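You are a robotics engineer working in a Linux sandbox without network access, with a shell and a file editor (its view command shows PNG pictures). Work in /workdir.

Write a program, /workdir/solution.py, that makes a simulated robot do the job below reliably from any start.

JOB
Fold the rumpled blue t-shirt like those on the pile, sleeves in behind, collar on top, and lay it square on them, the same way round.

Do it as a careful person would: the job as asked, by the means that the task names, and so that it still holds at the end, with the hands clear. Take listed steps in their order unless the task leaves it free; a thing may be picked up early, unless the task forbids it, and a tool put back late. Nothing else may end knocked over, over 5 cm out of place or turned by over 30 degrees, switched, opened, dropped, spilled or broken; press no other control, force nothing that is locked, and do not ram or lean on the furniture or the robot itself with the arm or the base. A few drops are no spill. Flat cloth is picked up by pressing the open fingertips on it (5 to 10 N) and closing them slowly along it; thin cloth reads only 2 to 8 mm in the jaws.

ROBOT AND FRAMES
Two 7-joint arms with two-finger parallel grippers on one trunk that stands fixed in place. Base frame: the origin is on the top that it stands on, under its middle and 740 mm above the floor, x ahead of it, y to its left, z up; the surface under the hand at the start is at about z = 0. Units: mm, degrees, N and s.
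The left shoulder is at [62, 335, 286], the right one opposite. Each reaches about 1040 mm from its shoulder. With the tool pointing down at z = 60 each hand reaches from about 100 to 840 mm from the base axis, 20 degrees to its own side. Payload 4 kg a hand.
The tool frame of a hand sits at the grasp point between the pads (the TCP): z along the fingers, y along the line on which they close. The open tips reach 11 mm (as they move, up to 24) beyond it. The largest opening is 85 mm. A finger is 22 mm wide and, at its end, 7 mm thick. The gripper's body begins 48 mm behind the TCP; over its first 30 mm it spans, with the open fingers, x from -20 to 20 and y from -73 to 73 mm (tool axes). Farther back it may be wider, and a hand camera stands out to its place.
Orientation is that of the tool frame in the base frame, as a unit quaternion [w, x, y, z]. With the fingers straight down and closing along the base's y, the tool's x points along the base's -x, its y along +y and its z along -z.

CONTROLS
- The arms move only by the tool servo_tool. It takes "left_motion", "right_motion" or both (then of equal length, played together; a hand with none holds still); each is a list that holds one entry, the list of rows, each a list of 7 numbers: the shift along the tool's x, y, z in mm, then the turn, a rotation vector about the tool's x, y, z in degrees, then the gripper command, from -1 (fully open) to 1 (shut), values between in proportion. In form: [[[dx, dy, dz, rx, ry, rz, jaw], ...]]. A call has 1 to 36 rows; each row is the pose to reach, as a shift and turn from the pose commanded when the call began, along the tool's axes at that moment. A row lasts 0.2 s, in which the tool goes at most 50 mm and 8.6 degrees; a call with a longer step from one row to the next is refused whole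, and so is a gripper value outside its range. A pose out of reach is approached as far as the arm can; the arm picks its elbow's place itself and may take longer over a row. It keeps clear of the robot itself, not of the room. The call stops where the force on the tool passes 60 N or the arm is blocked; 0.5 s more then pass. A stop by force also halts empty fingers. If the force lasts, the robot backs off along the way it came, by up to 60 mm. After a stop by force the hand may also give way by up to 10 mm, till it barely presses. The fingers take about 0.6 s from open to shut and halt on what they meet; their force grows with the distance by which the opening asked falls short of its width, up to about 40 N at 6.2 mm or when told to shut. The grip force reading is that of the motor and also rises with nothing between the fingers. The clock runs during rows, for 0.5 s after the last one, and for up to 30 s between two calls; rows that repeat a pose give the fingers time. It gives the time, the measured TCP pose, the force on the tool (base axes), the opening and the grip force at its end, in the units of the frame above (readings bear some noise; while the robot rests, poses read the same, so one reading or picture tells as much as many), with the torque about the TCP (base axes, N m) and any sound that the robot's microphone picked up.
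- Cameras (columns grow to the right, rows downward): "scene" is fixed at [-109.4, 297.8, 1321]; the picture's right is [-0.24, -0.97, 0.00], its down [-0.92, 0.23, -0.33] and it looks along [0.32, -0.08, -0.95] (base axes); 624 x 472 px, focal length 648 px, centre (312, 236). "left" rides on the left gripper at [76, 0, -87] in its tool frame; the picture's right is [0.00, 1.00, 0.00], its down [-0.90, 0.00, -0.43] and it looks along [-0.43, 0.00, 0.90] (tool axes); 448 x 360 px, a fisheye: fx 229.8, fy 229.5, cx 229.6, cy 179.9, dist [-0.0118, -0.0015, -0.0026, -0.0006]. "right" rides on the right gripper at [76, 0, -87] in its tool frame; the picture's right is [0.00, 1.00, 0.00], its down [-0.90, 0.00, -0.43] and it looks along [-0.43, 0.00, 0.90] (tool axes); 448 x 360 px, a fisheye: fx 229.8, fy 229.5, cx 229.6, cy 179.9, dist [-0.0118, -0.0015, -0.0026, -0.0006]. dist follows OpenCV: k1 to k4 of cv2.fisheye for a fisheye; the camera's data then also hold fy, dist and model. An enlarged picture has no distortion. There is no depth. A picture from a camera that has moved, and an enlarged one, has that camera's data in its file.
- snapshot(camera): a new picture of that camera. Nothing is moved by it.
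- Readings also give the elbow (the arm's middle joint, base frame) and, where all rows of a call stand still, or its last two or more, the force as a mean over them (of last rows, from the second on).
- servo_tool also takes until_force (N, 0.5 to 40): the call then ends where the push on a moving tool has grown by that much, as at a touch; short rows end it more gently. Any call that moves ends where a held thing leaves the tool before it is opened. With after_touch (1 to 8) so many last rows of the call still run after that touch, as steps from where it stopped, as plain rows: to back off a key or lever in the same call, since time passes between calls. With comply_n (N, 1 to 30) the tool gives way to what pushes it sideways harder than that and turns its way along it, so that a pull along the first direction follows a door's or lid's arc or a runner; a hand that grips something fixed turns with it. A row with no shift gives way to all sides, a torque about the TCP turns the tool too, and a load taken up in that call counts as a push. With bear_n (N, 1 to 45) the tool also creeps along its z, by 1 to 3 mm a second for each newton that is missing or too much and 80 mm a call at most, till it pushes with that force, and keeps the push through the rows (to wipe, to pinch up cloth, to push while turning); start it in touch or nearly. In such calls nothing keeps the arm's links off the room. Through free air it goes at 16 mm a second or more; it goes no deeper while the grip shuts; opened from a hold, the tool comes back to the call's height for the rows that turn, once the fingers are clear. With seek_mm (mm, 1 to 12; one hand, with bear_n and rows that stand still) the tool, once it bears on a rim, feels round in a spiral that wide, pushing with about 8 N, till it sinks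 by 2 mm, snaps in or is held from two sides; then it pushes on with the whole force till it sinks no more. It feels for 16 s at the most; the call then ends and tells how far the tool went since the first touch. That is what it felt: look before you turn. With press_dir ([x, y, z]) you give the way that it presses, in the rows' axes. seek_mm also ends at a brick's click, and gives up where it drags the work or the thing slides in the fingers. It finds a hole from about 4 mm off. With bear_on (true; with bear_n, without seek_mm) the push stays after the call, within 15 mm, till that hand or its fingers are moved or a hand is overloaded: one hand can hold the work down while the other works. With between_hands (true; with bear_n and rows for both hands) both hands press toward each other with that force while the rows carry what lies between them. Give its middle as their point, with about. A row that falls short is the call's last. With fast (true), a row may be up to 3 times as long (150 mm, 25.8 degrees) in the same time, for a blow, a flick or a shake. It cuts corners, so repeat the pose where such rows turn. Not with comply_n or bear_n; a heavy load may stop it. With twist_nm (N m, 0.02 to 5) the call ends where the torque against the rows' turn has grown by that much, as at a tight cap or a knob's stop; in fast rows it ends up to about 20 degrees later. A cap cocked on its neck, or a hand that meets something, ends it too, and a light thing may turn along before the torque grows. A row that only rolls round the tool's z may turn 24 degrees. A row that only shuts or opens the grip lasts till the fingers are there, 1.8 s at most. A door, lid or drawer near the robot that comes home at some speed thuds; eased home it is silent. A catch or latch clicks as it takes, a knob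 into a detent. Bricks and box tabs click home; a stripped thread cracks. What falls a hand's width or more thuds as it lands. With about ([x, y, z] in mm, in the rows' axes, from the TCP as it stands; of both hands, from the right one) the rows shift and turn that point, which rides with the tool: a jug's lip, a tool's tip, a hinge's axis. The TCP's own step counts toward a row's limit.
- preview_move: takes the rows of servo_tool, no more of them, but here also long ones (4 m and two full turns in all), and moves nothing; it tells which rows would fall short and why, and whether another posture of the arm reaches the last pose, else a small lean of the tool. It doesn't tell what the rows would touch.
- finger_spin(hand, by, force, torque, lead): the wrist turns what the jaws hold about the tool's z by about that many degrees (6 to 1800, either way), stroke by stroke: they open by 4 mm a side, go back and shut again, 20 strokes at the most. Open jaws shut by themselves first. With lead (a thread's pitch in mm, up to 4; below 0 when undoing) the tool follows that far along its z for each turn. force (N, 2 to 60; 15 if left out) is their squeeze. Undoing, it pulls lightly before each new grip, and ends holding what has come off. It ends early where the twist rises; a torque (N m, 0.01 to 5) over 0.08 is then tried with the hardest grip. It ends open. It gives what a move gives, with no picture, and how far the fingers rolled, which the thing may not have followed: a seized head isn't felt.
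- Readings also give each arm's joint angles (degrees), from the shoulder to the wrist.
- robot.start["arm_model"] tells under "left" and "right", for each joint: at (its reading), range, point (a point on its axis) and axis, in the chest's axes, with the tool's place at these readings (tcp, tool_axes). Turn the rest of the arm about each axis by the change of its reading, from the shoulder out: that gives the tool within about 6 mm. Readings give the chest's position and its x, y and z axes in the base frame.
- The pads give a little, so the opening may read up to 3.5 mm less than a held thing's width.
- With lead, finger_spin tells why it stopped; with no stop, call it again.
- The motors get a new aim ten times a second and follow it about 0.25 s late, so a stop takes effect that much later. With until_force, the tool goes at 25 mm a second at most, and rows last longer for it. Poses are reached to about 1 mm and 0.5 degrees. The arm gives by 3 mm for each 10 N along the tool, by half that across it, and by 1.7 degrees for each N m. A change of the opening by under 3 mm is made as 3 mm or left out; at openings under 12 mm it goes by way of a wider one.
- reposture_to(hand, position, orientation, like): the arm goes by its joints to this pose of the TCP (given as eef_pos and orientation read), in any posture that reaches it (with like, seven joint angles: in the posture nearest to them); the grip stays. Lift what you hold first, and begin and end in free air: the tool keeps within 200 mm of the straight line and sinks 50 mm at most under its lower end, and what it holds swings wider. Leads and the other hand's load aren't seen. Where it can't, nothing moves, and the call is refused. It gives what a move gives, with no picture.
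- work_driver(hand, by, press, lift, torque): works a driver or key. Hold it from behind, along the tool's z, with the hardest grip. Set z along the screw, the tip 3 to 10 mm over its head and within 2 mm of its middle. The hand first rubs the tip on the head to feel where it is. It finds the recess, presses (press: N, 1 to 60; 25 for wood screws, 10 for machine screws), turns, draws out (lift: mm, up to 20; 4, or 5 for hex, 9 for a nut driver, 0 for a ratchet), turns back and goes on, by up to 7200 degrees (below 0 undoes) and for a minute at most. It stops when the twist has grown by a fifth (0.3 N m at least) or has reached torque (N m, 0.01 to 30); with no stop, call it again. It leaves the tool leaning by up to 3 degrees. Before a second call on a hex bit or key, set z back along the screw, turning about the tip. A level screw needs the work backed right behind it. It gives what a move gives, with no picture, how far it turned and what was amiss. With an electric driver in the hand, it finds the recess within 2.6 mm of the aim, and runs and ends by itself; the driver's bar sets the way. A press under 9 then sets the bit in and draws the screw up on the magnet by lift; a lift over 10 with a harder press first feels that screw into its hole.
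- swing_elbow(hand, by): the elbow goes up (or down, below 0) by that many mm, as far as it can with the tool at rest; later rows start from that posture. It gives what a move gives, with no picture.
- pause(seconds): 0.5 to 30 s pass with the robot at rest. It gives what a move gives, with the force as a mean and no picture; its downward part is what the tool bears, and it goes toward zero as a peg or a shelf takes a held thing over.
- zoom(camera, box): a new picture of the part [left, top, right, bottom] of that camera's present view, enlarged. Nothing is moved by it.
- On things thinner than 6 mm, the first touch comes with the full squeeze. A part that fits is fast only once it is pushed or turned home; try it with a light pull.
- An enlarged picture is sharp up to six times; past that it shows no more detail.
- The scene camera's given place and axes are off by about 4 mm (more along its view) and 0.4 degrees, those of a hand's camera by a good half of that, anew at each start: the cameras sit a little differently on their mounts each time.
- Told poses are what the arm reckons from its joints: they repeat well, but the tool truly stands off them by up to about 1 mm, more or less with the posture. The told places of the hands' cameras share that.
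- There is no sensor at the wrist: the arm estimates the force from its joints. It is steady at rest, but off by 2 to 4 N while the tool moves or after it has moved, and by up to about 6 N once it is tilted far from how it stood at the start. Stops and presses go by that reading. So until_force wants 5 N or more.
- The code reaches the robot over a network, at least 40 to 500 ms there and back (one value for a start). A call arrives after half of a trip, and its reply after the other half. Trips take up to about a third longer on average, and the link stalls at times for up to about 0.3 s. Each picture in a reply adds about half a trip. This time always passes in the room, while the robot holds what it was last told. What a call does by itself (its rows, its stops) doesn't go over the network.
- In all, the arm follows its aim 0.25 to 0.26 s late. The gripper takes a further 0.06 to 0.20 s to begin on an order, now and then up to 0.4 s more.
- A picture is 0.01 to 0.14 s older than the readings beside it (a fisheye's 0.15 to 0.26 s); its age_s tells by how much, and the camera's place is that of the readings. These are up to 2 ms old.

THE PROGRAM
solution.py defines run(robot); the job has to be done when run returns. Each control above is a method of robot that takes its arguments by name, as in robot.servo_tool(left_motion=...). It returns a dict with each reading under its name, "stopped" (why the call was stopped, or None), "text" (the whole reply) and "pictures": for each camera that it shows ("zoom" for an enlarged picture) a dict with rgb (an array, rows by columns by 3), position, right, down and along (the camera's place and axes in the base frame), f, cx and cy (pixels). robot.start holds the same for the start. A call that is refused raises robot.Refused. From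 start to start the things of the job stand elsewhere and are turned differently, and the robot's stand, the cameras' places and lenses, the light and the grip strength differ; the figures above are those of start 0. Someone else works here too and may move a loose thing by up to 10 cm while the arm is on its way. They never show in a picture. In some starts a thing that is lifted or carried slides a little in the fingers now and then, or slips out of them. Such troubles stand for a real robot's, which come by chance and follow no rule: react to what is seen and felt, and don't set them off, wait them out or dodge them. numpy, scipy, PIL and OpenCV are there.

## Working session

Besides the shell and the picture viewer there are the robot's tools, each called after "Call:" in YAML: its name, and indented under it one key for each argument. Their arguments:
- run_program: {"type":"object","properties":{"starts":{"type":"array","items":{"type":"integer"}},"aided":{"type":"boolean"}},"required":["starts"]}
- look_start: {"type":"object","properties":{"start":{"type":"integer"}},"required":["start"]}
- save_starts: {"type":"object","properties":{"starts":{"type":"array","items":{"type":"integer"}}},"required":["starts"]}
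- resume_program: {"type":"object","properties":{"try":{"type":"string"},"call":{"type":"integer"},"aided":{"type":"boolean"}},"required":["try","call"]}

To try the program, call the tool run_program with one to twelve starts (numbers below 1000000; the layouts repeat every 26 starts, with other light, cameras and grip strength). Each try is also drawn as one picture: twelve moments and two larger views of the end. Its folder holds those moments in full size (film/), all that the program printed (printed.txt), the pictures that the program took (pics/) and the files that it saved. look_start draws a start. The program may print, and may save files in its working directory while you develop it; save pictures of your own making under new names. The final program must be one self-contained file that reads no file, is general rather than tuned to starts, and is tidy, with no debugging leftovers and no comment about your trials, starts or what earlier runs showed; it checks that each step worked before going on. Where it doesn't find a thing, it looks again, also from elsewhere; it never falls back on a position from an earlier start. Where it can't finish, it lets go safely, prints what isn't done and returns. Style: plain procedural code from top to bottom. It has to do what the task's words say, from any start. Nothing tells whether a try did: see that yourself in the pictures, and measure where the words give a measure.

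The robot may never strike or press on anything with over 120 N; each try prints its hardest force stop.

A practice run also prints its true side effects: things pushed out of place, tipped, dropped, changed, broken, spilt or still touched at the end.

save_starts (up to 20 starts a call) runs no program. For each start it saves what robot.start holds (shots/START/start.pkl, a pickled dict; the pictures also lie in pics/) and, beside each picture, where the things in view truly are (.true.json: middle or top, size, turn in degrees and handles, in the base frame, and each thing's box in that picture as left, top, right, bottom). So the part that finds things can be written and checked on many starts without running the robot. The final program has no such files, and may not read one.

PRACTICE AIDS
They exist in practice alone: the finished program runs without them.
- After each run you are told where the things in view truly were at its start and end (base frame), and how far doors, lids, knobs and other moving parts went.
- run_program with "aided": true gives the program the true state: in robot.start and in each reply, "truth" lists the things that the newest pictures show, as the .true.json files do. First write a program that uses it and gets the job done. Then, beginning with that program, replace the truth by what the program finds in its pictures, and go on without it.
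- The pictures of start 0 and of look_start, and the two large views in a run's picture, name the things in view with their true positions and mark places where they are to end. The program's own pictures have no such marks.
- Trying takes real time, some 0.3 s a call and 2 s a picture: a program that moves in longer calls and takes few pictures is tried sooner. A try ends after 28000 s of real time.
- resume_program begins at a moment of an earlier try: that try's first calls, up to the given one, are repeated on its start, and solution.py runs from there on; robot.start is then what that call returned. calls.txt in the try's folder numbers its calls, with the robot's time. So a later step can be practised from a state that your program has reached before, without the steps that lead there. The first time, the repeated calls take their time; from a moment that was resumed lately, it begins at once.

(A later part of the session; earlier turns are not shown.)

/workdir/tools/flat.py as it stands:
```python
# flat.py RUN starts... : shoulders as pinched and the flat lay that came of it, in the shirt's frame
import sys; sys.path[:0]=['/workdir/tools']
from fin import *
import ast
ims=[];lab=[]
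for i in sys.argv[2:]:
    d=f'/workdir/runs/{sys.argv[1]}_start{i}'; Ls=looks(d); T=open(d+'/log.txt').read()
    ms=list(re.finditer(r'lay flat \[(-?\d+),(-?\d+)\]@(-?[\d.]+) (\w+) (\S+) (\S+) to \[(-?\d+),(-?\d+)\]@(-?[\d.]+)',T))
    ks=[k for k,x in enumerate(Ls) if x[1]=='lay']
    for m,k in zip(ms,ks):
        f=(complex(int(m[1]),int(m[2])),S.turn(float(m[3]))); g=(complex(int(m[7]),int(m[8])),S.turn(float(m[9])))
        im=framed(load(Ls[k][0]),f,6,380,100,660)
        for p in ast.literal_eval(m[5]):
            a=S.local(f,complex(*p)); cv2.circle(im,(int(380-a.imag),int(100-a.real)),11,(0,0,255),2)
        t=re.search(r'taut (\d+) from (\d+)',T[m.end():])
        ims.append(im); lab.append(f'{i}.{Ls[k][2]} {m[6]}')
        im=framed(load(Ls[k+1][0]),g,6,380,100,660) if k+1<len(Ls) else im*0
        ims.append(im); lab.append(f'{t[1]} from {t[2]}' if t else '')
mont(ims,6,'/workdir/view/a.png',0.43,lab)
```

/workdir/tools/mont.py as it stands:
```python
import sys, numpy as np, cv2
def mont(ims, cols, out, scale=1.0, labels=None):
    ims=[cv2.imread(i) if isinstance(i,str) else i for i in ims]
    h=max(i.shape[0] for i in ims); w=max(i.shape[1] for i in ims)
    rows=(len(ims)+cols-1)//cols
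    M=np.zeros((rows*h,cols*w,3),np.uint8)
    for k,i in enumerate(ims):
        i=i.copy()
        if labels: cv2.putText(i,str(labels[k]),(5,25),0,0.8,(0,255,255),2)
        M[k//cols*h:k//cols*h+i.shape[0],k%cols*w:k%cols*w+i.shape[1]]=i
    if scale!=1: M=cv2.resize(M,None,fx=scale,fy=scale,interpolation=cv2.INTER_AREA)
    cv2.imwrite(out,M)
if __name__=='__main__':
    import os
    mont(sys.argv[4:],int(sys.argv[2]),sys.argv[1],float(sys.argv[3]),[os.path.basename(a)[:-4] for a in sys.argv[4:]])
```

View /workdir/view/a.png

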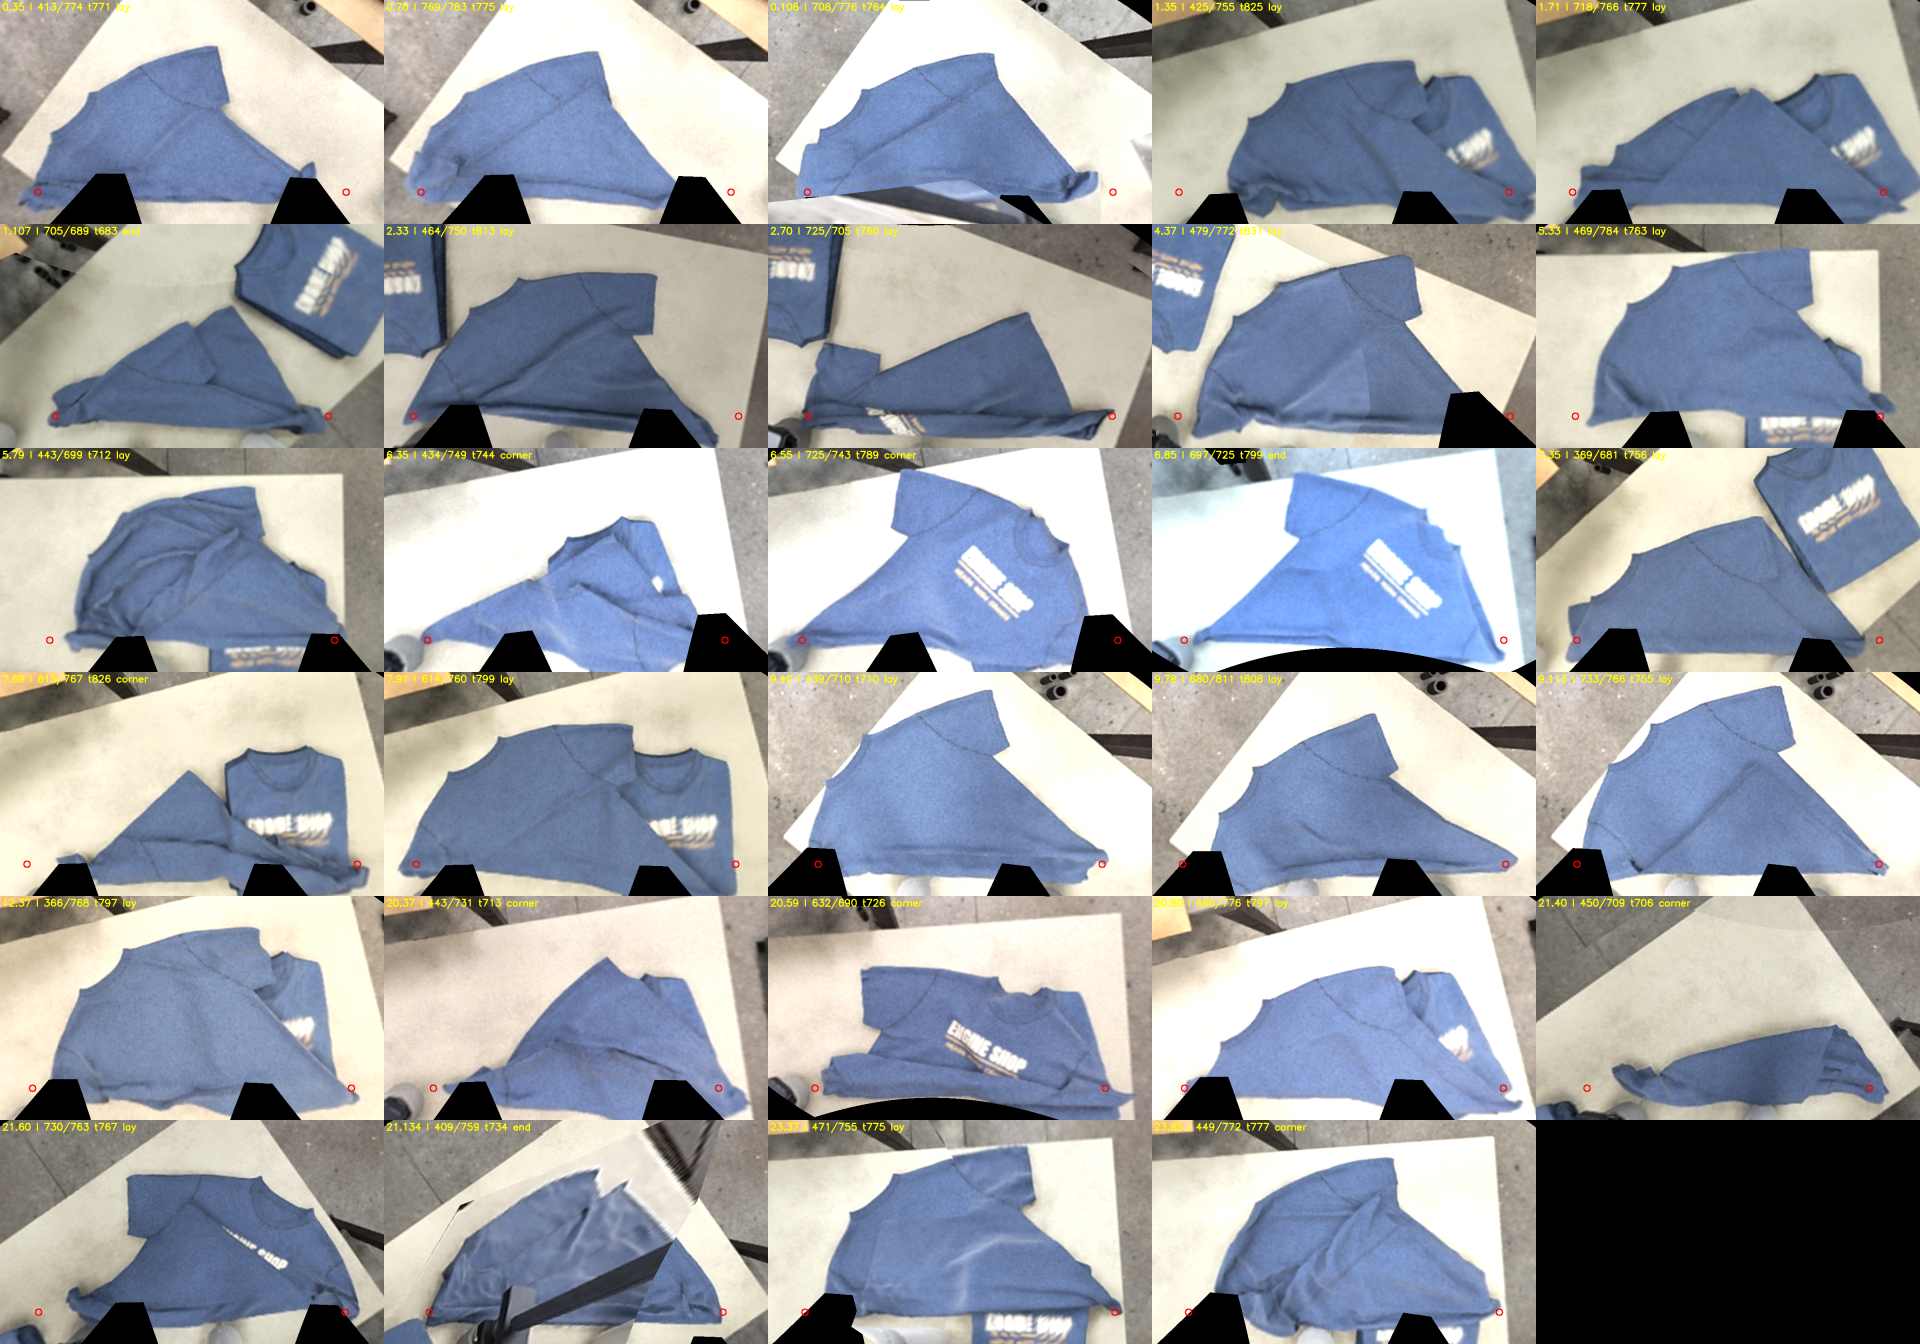

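```bash
cd /workdir; OMP_NUM_THREADS=1 python3 tools/flat.py 016 0 1 2 4 5 6 7 9 12 20 21 23; cat tools/fin.py tools/looks.py tools/mock.py
```

```text
# fin.py RUN starts... : the doubled shirt in its own frame and the packet in the pile's frame, 1 px = 1 mm
import sys; sys.path[:0]=['/workdir/tools']
from seq import *
def framed(p,frame,z,half=300,top=110,bot=490):
    P=S.place(frame,(top-np.arange(top+bot))[:,None]+1j*(half-np.arange(2*half)))
    c,r,seen=S.pixels(p,P,z); im=cv2.remap(np.ascontiguousarray(p['rgb'][...,::-1]),c,r,cv2.INTER_CUBIC)
    im=np.clip(im*1.35,0,255).astype(np.uint8); im[~seen]//=2
    q=lambda a:(int(half-a.imag),int(top-a.real))
    o=np.r_[S.top_edge(np.linspace(-143,143,41)),-364+143j,-364-143j]
    for a in np.r_[o,np.arange(-364,-30,12)+143j,np.arange(-364,-30,12)-143j,-364+1j*np.arange(-143,143,12)]: cv2.circle(im,q(a),1,(0,255,255),-1)
    return im
def frames(d,key):
    return [(complex(int(m[1]),int(m[2])),S.turn(float(m[3]))) for m in re.finditer(key+r' \[(-?\d+),(-?\d+)\]@(-?[\d.]+)',open(d+'/log.txt').read())]
if __name__=='__main__':
    ims=[];lab=[]
    for i in sys.argv[2:]:
        d=f'/workdir/runs/{sys.argv[1]}_start{i}'; Ls=looks(d); F={'length':frames(d,'length fold'),'side':frames(d,'side fold')}; pl=frames(d,'\npile')[-1]
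        for w in('length','side','final'):
            f=[x for x in Ls if x[1]==w]
            if not f: ims.append(np.zeros((600,600,3),np.uint8)); lab.append(''); continue
            ims.append(framed(load(f[-1][0]),F[w][-1] if w in F else (pl[0]+182*pl[1],pl[1]),60 if w=='final' else 6)); lab.append(f'{i} {w}')
    mont(ims,3 if len(ims)<=9 else 6,'/workdir/view/a.png',1 if len(ims)<=9 else 0.55,lab)
# plan views of the pictures on which a yoke search was made: looks.py RUN which starts...
import sys; sys.path[:0]=['/workdir/tools']
from real import *
import re
def snaps(d):
    # (file, following log lines) for each hand picture
    L=open(d+'/log.txt').read().split('\n'); fs={c:sorted(glob.glob(d+f'/pics/*_{c}.png'))[1:] for c in('left','right','scene')}; k={c:0 for c in fs}; out=[]
    for j,l in enumerate(L):
        m=re.match(r'\s+\d+ snap (\w+)',l)
        if m:
            c=m.group(1); nxt=[x for x in L[j+1:j+3] if not x.startswith(' ')]
            if k[c]<len(fs[c]): out.append((fs[c][k[c]],c,nxt[0] if nxt else ''))
            k[c]+=1
    return out
def draw(f,i,half=200,z=5,c=None):
    setup(i); p=load(f); v=S.find_shirt(S.plan_view(p)); im=planrgb(p,z)
    for b in (0,60+330j,60-330j): line(im,b+45*S.turn(np.arange(0,360,20)),(255,255,0),True)
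    return crop(im,c if c is not None else S.PLAN[v['shirt']].mean() if v['shirt'].any() else 300-200j,half)
if __name__=='__main__':
    ims=[];lab=[]
    for i in sys.argv[3:]:
        ys=[s for s in snaps(f'/workdir/runs/{sys.argv[1]}_start{i}') if s[2].startswith('yoke') and s[1]!='scene']
        for k in map(int,sys.argv[2].split(',')):
            if k<len(ys): ims.append(draw(ys[k][0],int(i))); lab.append(f'{i}.{k}')
    mont(ims,4 if len(ims)<=12 else 6,'/workdir/view/a.png',1.0 if len(ims)<=12 else 0.75,lab)
# rough stand-in for the robot: single-layer cloth without self contact, kinematic arms, flat rendering
import sys,os,pickle,json,time,numpy as np,cv2,mujoco
sys.path[:0]=['/workdir/tools','/workdir']
from scipy.spatial.transform import Rotation as Rot
from cloth import pattern
from kin import Arm
from geo import project
H=('left','right'); LAY=json.load(open('/workdir/tools/layouts.json')); LAY['10']['c']=[290,-180]
for i,p in {0:[[-200,-200],-135],3:[[-195,-205],-140],9:[[-260,-215],-135],14:[[-220,-200],-130],21:[[-200,200],-45],24:[[-200,190],-50],5:[[145,-620],-90],23:[[90,-600],-92]}.items():
    if not LAY[str(i)]['pile']: LAY[str(i)]['pile']=p
if os.path.exists('/workdir/tools/piles.json'):
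    for i,p in json.load(open('/workdir/tools/piles.json')).items(): LAY[i]['pile']=p
def bench(i):
    i%=26; L=LAY[str(i)]; n=np.exp(1j*np.radians(180 if i in(2,4,10,17) else -45 if i in(0,3,9,14) else 0 if i in(5,15,23) else -135 if i in(21,24) else 45))
    return (complex(*L['c'])+n*(768+365j),n),400,415
def inb(b,p):
    q=(p-b[0][0])/b[0][1]; return np.minimum(b[1]-abs(q.real),b[2]-abs(q.imag))
def seg(a,b,c,d):
    t=np.linspace(0,1,9)[:,None]; return np.linalg.norm((a+t*(b-a))[:,None]-(c+t*(d-c))[None],axis=-1).min()
class Refused(Exception): pass
class Robot:
    Refused=Refused
    def __init__(s,i,young=1.2e4):
        s.start=pickle.load(open(f'/workdir/shots/{i%26}/start.pkl','rb')); s.r=dict(s.start); s.L=L=LAY[str(i%26)]; s.rng=np.random.default_rng(i); s.film=[]; s.warn=[]; s.b=bench(i)
        s.P,s.T=pattern(33); n=s.n=len(s.P); pc,py=L['pile']; s.pc=complex(*pc); s.pd=np.exp(1j*np.radians(py+90)); s.tc=complex(*L['c']); s.td=np.exp(1j*np.radians(L['a']))
        q=(s.P[:,0]+1j*(s.P[:,1]-330))*np.exp(2j*np.pi*s.rng.random())+complex(*L['heap'])
        bodies=''.join(f'<body name="b{k}" pos="{q[k].real/1e3} {q[k].imag/1e3} 0.05"><joint type="slide" axis="1 0 0"/><joint type="slide" axis="0 1 0"/><joint type="slide" axis="0 0 1"/><geom size="0.004" mass="{0.16/n}" contype="0" conaffinity="1" friction="0.6" solref="0.01 1"/></body>' for k in range(n))
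        s.m=m=mujoco.MjModel.from_xml_string(f'''<mujoco><size memory="60M"/><option timestep="0.005" solver="CG" iterations="30" tolerance="1e-5" jacobian="sparse"/>
<worldbody><geom type="plane" size="3 3 .1" friction="0.6" conaffinity="0"/><geom type="box" size=".186 .143 .039" pos="{pc[0]/1e3} {pc[1]/1e3} 0" euler="0 0 {py+90}" friction="0.6" conaffinity="0"/>{bodies}</worldbody>
<deformable><flex name="c" dim="2" radius="0.002" body="{' '.join(f'b{k}' for k in range(n))}" vertex="{' '.join(['0']*3*n)}" element="{' '.join(map(str,s.T.ravel()))}"><contact contype="0" conaffinity="0" selfcollide="none" internal="false"/>
<elasticity young="{young}" poisson="0" thickness="0.006" elastic2d="bend"/></flex></deformable><equality><flex flex="c" solref="0.01 1" solimp="0.97 0.99 0.001"/></equality></mujoco>''')
        s.d=mujoco.MjData(m); m.dof_damping[:]=0.16/n*4; s.x0=np.c_[q.real,q.imag,q.real*0+50]; s.pins={h:{} for h in H}; s.layer=np.zeros(n); s.clock=0; s.M0=m.dof_M0.copy()
        s.arm={h:Arm(s.start,h) for h in H}; s.q={h:np.array(s.start[h+'_joint angles'],float) for h in H}; s.gap={h:85 for h in H}
        s.pose={h:(np.array(s.r[h+'_eef_pos'],float),Rot.from_quat(np.roll(s.r[h+'_orientation'],-1))) for h in H}
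        k=int(np.argmin(np.linalg.norm(s.P-[s.rng.normal()*50,330+s.rng.normal()*50],axis=1))); s.pins['left']={k:np.zeros(3)}; s.mass(); hp=np.array(L['heap'],float)
        for z,tt,j in((550,2,0),(550,1,0),(250,1.2,25),(130,.6,25),(20,.6,0)): s.step({'left':np.r_[hp+s.rng.normal(size=2)*j,z]},tt)
        s.pins['left']={}; s.mass(); s.step({},0.6); x=s.X(); s.d.qpos[:]+=np.tile(np.r_[hp-(x[:,:2].max(0)+x[:,:2].min(0))/2,0],n)/1e3; s.heap=True
    def X(s): return s.x0+s.d.qpos.reshape(-1,3)*1e3
    def mass(s):
        s.m.dof_M0[:]=s.M0; s.m.dof_armature[:]=0
        for h in H:
            for k in s.pins[h]: s.m.dof_M0[3*k:3*k+3]=100; s.m.dof_armature[3*k:3*k+3]=100
    def floor(s,p):
        q=(p[...,0]+1j*p[...,1]-s.pc)/s.pd; return 39.*((abs(q.real)<186)&(abs(q.imag)<143))
    def step(s,tips,T):
        N=int(round(T/0.005)); x=s.X(); idx=[];v=[]
        for h,p in tips.items():
            for k,o in s.pins[h].items(): idx.append(k); v.append((p+o-x[k])/1e3/T)
        if idx: s.frozen=False
        if getattr(s,'frozen',0): return
        if not idx and abs(s.d.qvel).max()<0.01 and s.clock: return
        for j in range(N):
            if idx: s.d.qvel.reshape(-1,3)[idx]=v
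            mujoco.mj_step(s.m,s.d)
        s.clock+=1; x=s.X(); h=x[:,2]-s.floor(x); s.layer=np.where(h>14,s.clock+h/50,s.layer)
    def tip(s,h): return s.pose[h][0]+s.pose[h][1].apply([0,0,24])
    def grip(s,h,g):
        if g>1 and s.pins[h]:
            s.pins[h]={}; s.mass()
            if getattr(s,'taut',None) is not None and not any(s.pins.values()) and os.environ.get('IDEAL'):
                a,b=[complex(*s.tip(k)[:2]) for k in H]; mid=(a+b)/2; u=(a-b)/abs(a-b); n=1j*u*np.sign(((s.taut-mid)/(1j*u)).real)
                sg=1 if s.rng.random()<.7 else -1; import solution; sg=1 if solution.world.get('sleeve_hand')=='left' else -1; Q=(s.P[:,0]*(1 if s.rng.random()<.5 else -1)+1j*s.P[:,1]-(-349+189j))/(.784+.621j); z=mid+sg*u*(379-Q.real)+n*(abs(Q.imag)-80)
                x=np.c_[z.real,z.imag,z.real*0]; x[:,2]=s.floor(x)+5; s.d.qpos[:]=((x-s.x0)/1e3).ravel(); s.d.qvel[:]=0; s.layer=s.clock+(Q.imag>0)*1.; s.frozen=True
            if not any(s.pins.values()): s.taut=None
        if g<1<s.gap[h]:
            p=s.tip(h); x=s.X(); e=s.pose[h][1].inv().apply(x-p); dist=np.hypot(e[:,0],e[:,1]*0.7); ok=np.where((dist<27)&(abs(x[:,2]-p[2])<(90 if s.heap else 30)))[0]
            if len(ok):
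                if s.heap: ok=[ok[np.argmax(s.layer[ok])]]; s.heap=False
                pick=[]
                for k in sorted(ok,key=lambda k:dist[k]):
                    if all(np.linalg.norm(s.P[k]-s.P[j])>70 for j in pick): pick.append(k)
                s.pins[h]={k:np.r_[(x[k]-p)[:2],0] for k in pick}; s.mass(); s.say('grip',h,[s.P[k].round().tolist() for k in pick])
        s.gap[h]=g
    def say(s,*a): print('   MOCK',*a,file=open('log.txt','a'))
    def check(s,hs):
        W={}; pts={}
        for h in H:
            if h in hs:
                s.q[h],e=s.arm[h].ik(s.pose[h][0],s.pose[h][1].as_matrix(),s.q[h],it=12,margin=1); W['ik '+h]=(-e*300,-8)
            p,R,P,A=s.arm[h].fk(s.q[h]); pts[h]=[P[1],P[3],P[5],s.tip(h)]
            W['mast '+h]=(min(seg(a,b,np.array([25,0,0.]),np.array([-238,0,1000.])) for a,b in zip(pts[h],pts[h][1:])),72)
            e=s.pose[h][0]+s.pose[h][1].apply([[0,45,0],[0,-45,0],[0,70,-65],[0,-70,-65],[98,25,-87],[98,-25,-87],[-45,0,-130],[45,0,-130]]); W['bench '+h]=(-np.minimum(inb(s.b,e@[1,1j,0]),160-e[:,2]).max(),8)
        W['arms']=(min(seg(a,b,c,d) for a,b in zip(pts['left'],pts['left'][1:]) for c,d in zip(pts['right'],pts['right'][1:])),108)
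        x=s.X(); q=(x[:,0]+1j*x[:,1]-s.tc)/s.td; W['off table']=(-(((abs(q.real)>600)|(abs(q.imag)>350))&(x[:,2]<15)).mean()*100,-12)
        W['cloth on bench']=(-np.where(x[:,2]<180,inb(s.b,x@[1,1j,0]),-99).max(),-15); W['cloth over things']=(-np.where(x[:,2]<420,inb(s.b,x@[1,1j,0]),-99).max(),-70)
        for k,(v,lim) in W.items():
            if v<lim: s.w[k]=min(s.w.get(k,1e9),round(v))
    def reply(s,dt,stopped=None):
        s.r['t']=round(s.r['t']+dt,1); s.r['stopped']=stopped; s.r['text']=''
        for h in H:
            s.r[h+'_eef_pos']=s.pose[h][0].tolist(); s.r[h+'_orientation']=np.roll(s.pose[h][1].as_quat(),1).tolist(); s.r[h+'_joint angles']=s.q[h].tolist()
            s.r[h+'_opening']=5.0 if s.pins[h] else round(s.gap[h],1)
        return dict(s.r)
    def servo_tool(s,fast=False,bear_n=None,until_force=None,**kw):
        rows={h:np.array(kw[h+'_motion'][0]) for h in H if h+'_motion' in kw}; k=3 if fast else 1; s.w={}; stopped=None
        assert not(fast and bear_n) and len({len(r) for r in rows.values()})==1
        for h,r in rows.items():
            assert 0<len(r)<=36 and np.isfinite(r).all(); a=np.vstack([np.zeros(7),r]); R=Rot.from_rotvec(a[:,3:6],degrees=True)
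            if np.linalg.norm(np.diff(a[:,:3],axis=0),axis=1).max()>50*k or np.degrees((R[:-1].inv()*R[1:]).magnitude()).max()>8.6*k: s.say('STEP TOO LONG'); raise Refused('step')
        if bear_n:
            for h in rows: p=s.tip(h); s.pose[h][0][2]+=s.floor(p)+3-p[2]
        p0=dict(s.pose)
        for i in range(len(r)):
            for h in rows: s.pose[h]=(p0[h][0]+p0[h][1].apply(rows[h][i,:3]),p0[h][1]*Rot.from_rotvec(rows[h][i,3:6],degrees=True))
            s.step({h:s.tip(h) for h in H},0.2)
            for h in rows: s.grip(h,(1-rows[h][i,6])*42.5)
            s.check(rows)
            if all(s.pins.values()):
                x=s.X(); e=max(np.linalg.norm(x[a]-x[b])-np.linalg.norm(s.P[a]-s.P[b]) for a in s.pins['left'] for b in s.pins['right'])
                if e>0 and until_force: stopped='touch'; break
                if e>25: s.w['overstretch']=round(e)
        s.step({h:s.tip(h) for h in H},0.6)
        if until_force and np.linalg.norm(s.tip('left')-s.tip('right'))>570: s.taut=complex(*(s.tip('left')+s.tip('right'))[:2])/2
        if s.w: s.say('WARN',s.w); s.warn.append(s.w)
        return s.reply(0.2*(i+1)+0.8+(1.8 if bear_n else 0),stopped)
    def pause(s,seconds): s.step({h:s.tip(h) for h in H},seconds); return s.reply(seconds)
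    def reposture_to(s,hand,position,orientation,like=None):
        s.pose[hand]=(np.array(position),Rot.from_quat(np.roll(orientation,-1))); s.q[hand]=s.arm[hand].ik(position,s.pose[hand][1].as_matrix(),like)[0]; return s.reply(8)
    def render(s,p,shape):
        c,r=np.meshgrid(np.arange(shape[1])-p['cx'],np.arange(shape[0])-p['cy']); rr=np.hypot(c,r)/p['f']+1e-9
        th=rr*(1+0.0135*rr*rr) if 'model' in p else np.arctan(rr); k=np.sin(th)/rr/p['f']
        D=(c*k)[...,None]*p['right']+(r*k)[...,None]*p['down']+np.cos(th)[...,None]*p['along']
        def hit(z): t=(z-p['position'][2])/np.minimum(D[...,2],-1e-3); return complex(*p['position'][:2])+t*(D[...,0]+1j*D[...,1])
        im=np.full((*shape,3),(110,105,100),np.uint8); g=hit(0); q=(g-s.tc)/s.td; im[(abs(q.real)<600)&(abs(q.imag)<350)]=(200,195,170)
        for b in(0,-70,60+330j,60-330j): im[abs(g-b)<46]=(60,62,70) if abs(b)<100 else (225,225,225)
        for z in(5,20,35):
            q=(hit(z)-s.pc)/s.pd-186; a=abs(q.imag); im[(q.real>-372)&(a<143)&(q.real<-np.where(a<73,25*(1-(a/73)**2),.473*(a-73)))]=(75,100,155) if z>30 else (50,65,110)
        im[(abs(q.real+185)<20)&(a<100)]=(225,220,215); im[(abs(q.real+228)<10)&(a<100)]=(150,125,105)
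        d=inb(s.b,hit(160)); im[d>0]=(140,140,145); im[(d>0)&(inb((s.b[0],400,315),hit(160))>0)]=(205,170,120)
        x=s.X(); uv=project(p,x); L=s.layer[s.T].mean(1)
        for t in s.T[np.argsort(L)]:
            if abs(uv[t]).max()>1500 or np.ptp(uv[t],axis=0).max()>200: continue
            nrm=np.cross(x[t[1]]-x[t[0]],x[t[2]]-x[t[0]]); up=nrm@(p['position']-x[t[0]])>0; m=s.P[t].mean(0); sh=0.7+0.3*abs(nrm[2])/np.linalg.norm(nrm)
            col=np.array((70,90,140) if up else (60,85,130))*sh
            cv2.fillConvexPoly(im,np.int32(uv[t]*16),col.tolist(),8,4)
            if up and abs(m[0])<130 and 120<m[1]<250:
                A=cv2.getAffineTransform(np.float32(s.P[t]),np.float32(uv[t]))
                for y0,y1,c in((156,196,(225,220,215)),(201,207,(190,150,100)),(216,230,(150,125,105))):
                    ar,pl=cv2.intersectConvexConvex(np.float32(s.P[t]),np.float32([[-99,y0],[99,y0],[99,y1],[-99,y1]]))
                    if ar>0: cv2.fillConvexPoly(im,np.int32((pl[:,0]@A[:,:2].T+A[:,2])*16),c,8,4)
        return im
    def zoom(s,camera,box): pass
    def snapshot(s,camera):
        if camera=='scene':
            p=dict(position=np.array([200,-100,3000.]),right=np.array([0,-1.,0]),down=np.array([-1.,0,0]),along=np.array([0,0,-1.]),f=600,cx=150,cy=140); im=p['rgb']=s.render(p,(280,300)); im=im[:,:,::-1].copy()
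            for h in H: cv2.polylines(im,[np.int32(project(p,np.array([[60,330 if h=='left' else -330,0],s.tip(h)])))],False,(0,0,255) if s.pins[h] else (0,200,0))
            s.film.append(im)
        else:
            x,R=s.pose[camera]; p=dict(s.start['pictures'][camera],position=x+R.apply([76,0,-87]),right=R.apply([0,1,0]),down=R.apply([-.9027,0,-.4302]),along=R.apply([-.4302,0,.9027])); p['rgb']=s.render(p,(360,448))
        s.reply(0.3); return {'pictures':{camera:p}}
def one(i):
    import importlib,solution; importlib.reload(solution); d=f'/tmp/mock/{i}'; os.makedirs(d,exist_ok=True); os.chdir(d); open('log.txt','w'); t=time.time()
    def variants(robot): solution.V.update(tol=25,skew=7)
    def cap(name):
        if name=='redo' or solution.rig['reading']['t']>float(os.environ.get('CAP',500)): raise TimeoutError('CAP')
    solution.variants=variants; solution.cap=cap
    r=Robot(i); solution.run(r); r.snapshot('scene')
    from mont import mont
    mont(r.film,8,'film.png'); x=r.X(); q=(x[:,0]+1j*x[:,1]-r.pc)/r.pd; W={}
    for w in r.warn:
        for k,v in w.items(): W[k]=min(W.get(k,1e9),v)
    L=open('log.txt').read()
    return f"{i} t={r.r['t']} real={time.time()-t:.0f} along {q.real.min()+186:.0f} {q.real.max()-186:.0f} across {q.imag.min()+143:.0f} {q.imag.max()-143:.0f} spread {L.count('spread')} flat {L.count('lay flat')} L1 {L.count('length fold')} L2 {L.count('side fold')} trouble {L.count('TROUBLE')} {W}"
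if __name__=='__main__':
    from multiprocessing import Pool
    with Pool(2) as p:
        for r in p.imap(one,[int(a) for a in sys.argv[1:]]): print(r,flush=True)
```

View /workdir/view/a.png

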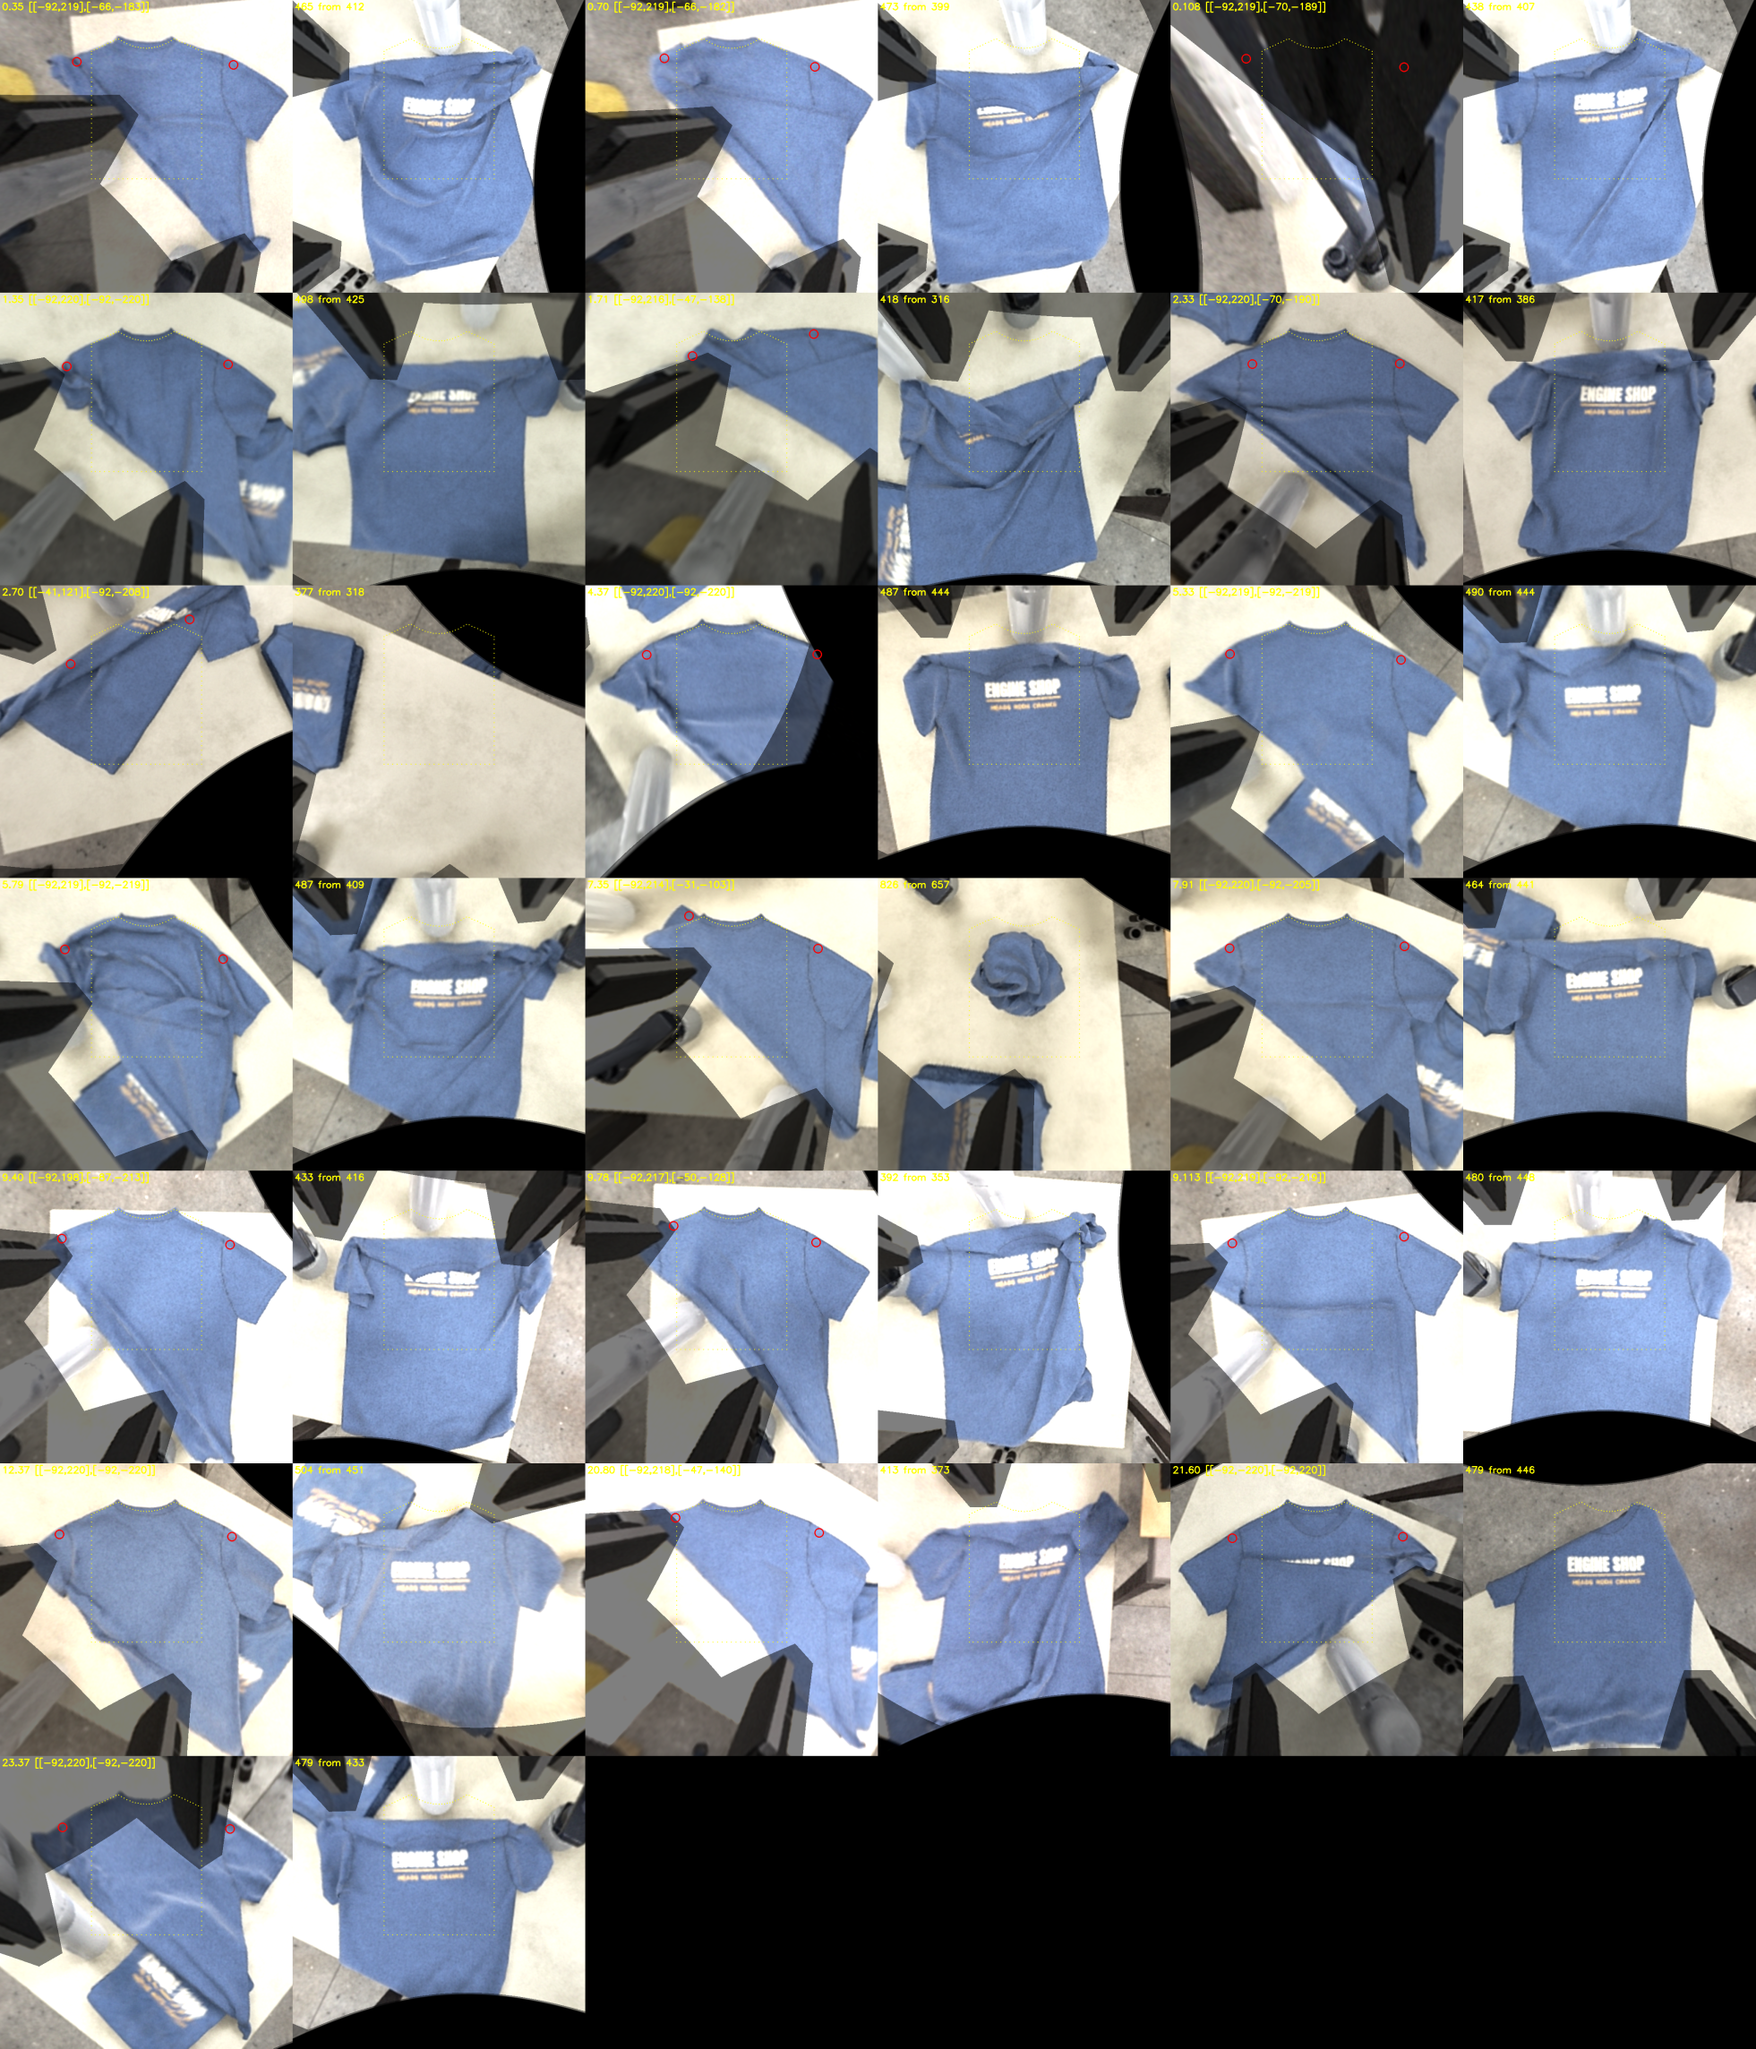

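```bash
cd /workdir; cat tools/lay.py; OMP_NUM_THREADS=1 python3 tools/plans.py 6 20 1 2 0 21 5; grep -h weighed runs/016_start*/log.txt | cut -c1-200; ls -d runs/016_start*
```

```text
import sys,os; sys.path[:0]=['/workdir/tools','/workdir']
import numpy as np,cv2,solution as S
from mock import LAY,bench
from mont import mont
def px(z): z=np.atleast_1d(z); return np.int32(np.c_[(650-z.imag)/4,(850-z.real)/4])
def poly(im,z,col,closed=True): cv2.polylines(im,[px(np.array(z))],closed,col,1,cv2.LINE_AA)
def base(i):
    L=LAY[str(i)]; d=S.turn(L['pile'][1]+90); S.world.update(pile=(complex(*L['pile'][0])+186*d,d),table=((complex(*L['c']),S.turn(L['a'])),600,350))
    S.rig.update(base={'left':60+330j,'right':60-330j},state={'left':S.aim(300+100j,300,0,0,0j),'right':S.aim(300-200j,300,0,0,0j)})
    im=np.full((360,400,3),255,np.uint8); b=S.world['bench']=bench(int(i)); poly(im,S.place(b[0],np.array([400+415j,400-415j,-400-415j,-400+415j])),(0,120,255))
    for b in (60+330j,60-330j):
        for r in (260,730): poly(im,b+r*S.turn(np.arange(0,360,5)),(215,215,215))
    poly(im,S.place(S.world['table'][0],np.array([600+350j,600-350j,-600-350j,-600+350j])),(0,0,0))
    poly(im,S.place(S.world['pile'],np.r_[S.top_edge(np.linspace(-143,143,20)),-372+143j,-372-143j]),(150,0,0))
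    for b in(0,-80,60+330j,60-330j): cv2.circle(im,px(b)[0].tolist(),12,(0,0,0),1)
    return im
if __name__=='__main__':
    mont([base(i) for i in sys.argv[1:]],4,'/workdir/view/a.png',1,sys.argv[1:])
6 1.7
20 1.4
1 1.4
2 1.8
0 4.8
21 4.5
5 4.0
weighed left {(1, 'left'): 7, (1, 'right'): 172, (-1, 'left'): 30, (-1, 'right'): 142} {1: 9, -1: 143} {1: 42, -1: 75}
weighed left {(1, 'left'): 9, (1, 'right'): 1361, (-1, 'left'): 120, (-1, 'right'): 1764} {1: 47, -1: 122} {1: 277, -1: 182}
weighed left {(1, 'left'): 5, (1, 'right'): 1209, (-1, 'left'): 101, (-1, 'right'): 1352} {1: 57, -1: 282} {1: 271, -1: 333}
weighed left {(1, 'left'): 57, (1, 'right'): 130, (-1, 'left'): 69, (-1, 'right'): 149} {1: 86, -1: 37} {1: 92, -1: 18}
weighed left {(1, 'left'): 6, (1, 'right'): 1376, (-1, 'left'): 78, (-1, 'right'): 1591} {1: 99, -1: 323} {1: 367, -1: 411}
weighed left {(1, 'left'): 18, (1, 'right'): 61, (-1, 'left'): 30, (-1, 'right'): 336} {1: 133, -1: 145} {1: 149, -1: 72}
weighed left {(1, 'left'): 20, (1, 'right'): 466, (-1, 'left'): 306, (-1, 'right'): 512} {1: 0, -1: 269} {1: 325, -1: 303}
weighed left {(1, 'left'): 28, (1, 'right'): 197, (-1, 'left'): 43, (-1, 'right'): 220} {1: 65, -1: 55} {1: 90, -1: 27}
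weighed left {(1, 'left'): 19, (1, 'right'): 197, (-1, 'left'): 427, (-1, 'right'): 577} {1: 0, -1: 264} {1: 339, -1: 300}
weighed left {(1, 'left'): 2, (1, 'right'): 1374, (-1, 'left'): 24, (-1, 'right'): 1505} {1: 223, -1: 556} {1: 450, -1: 624}
weighed left {(1, 'left'): 8, (1, 'right'): 1206, (-1, 'left'): 136, (-1, 'right'): 1362} {1: 25, -1: 207} {1: 170, -1: 237}
weighed left {(1, 'left'): 10, (1, 'right'): 245, (-1, 'left'): 33, (-1, 'right'): 217} {1: 303, -1: 215} {1: 489, -1: 274}
runs/016_start0
runs/016_start1
runs/016_start12
runs/016_start2
runs/016_start20
runs/016_start21
runs/016_start23
runs/016_start4
runs/016_start5
runs/016_start6
runs/016_start7
runs/016_start9
```

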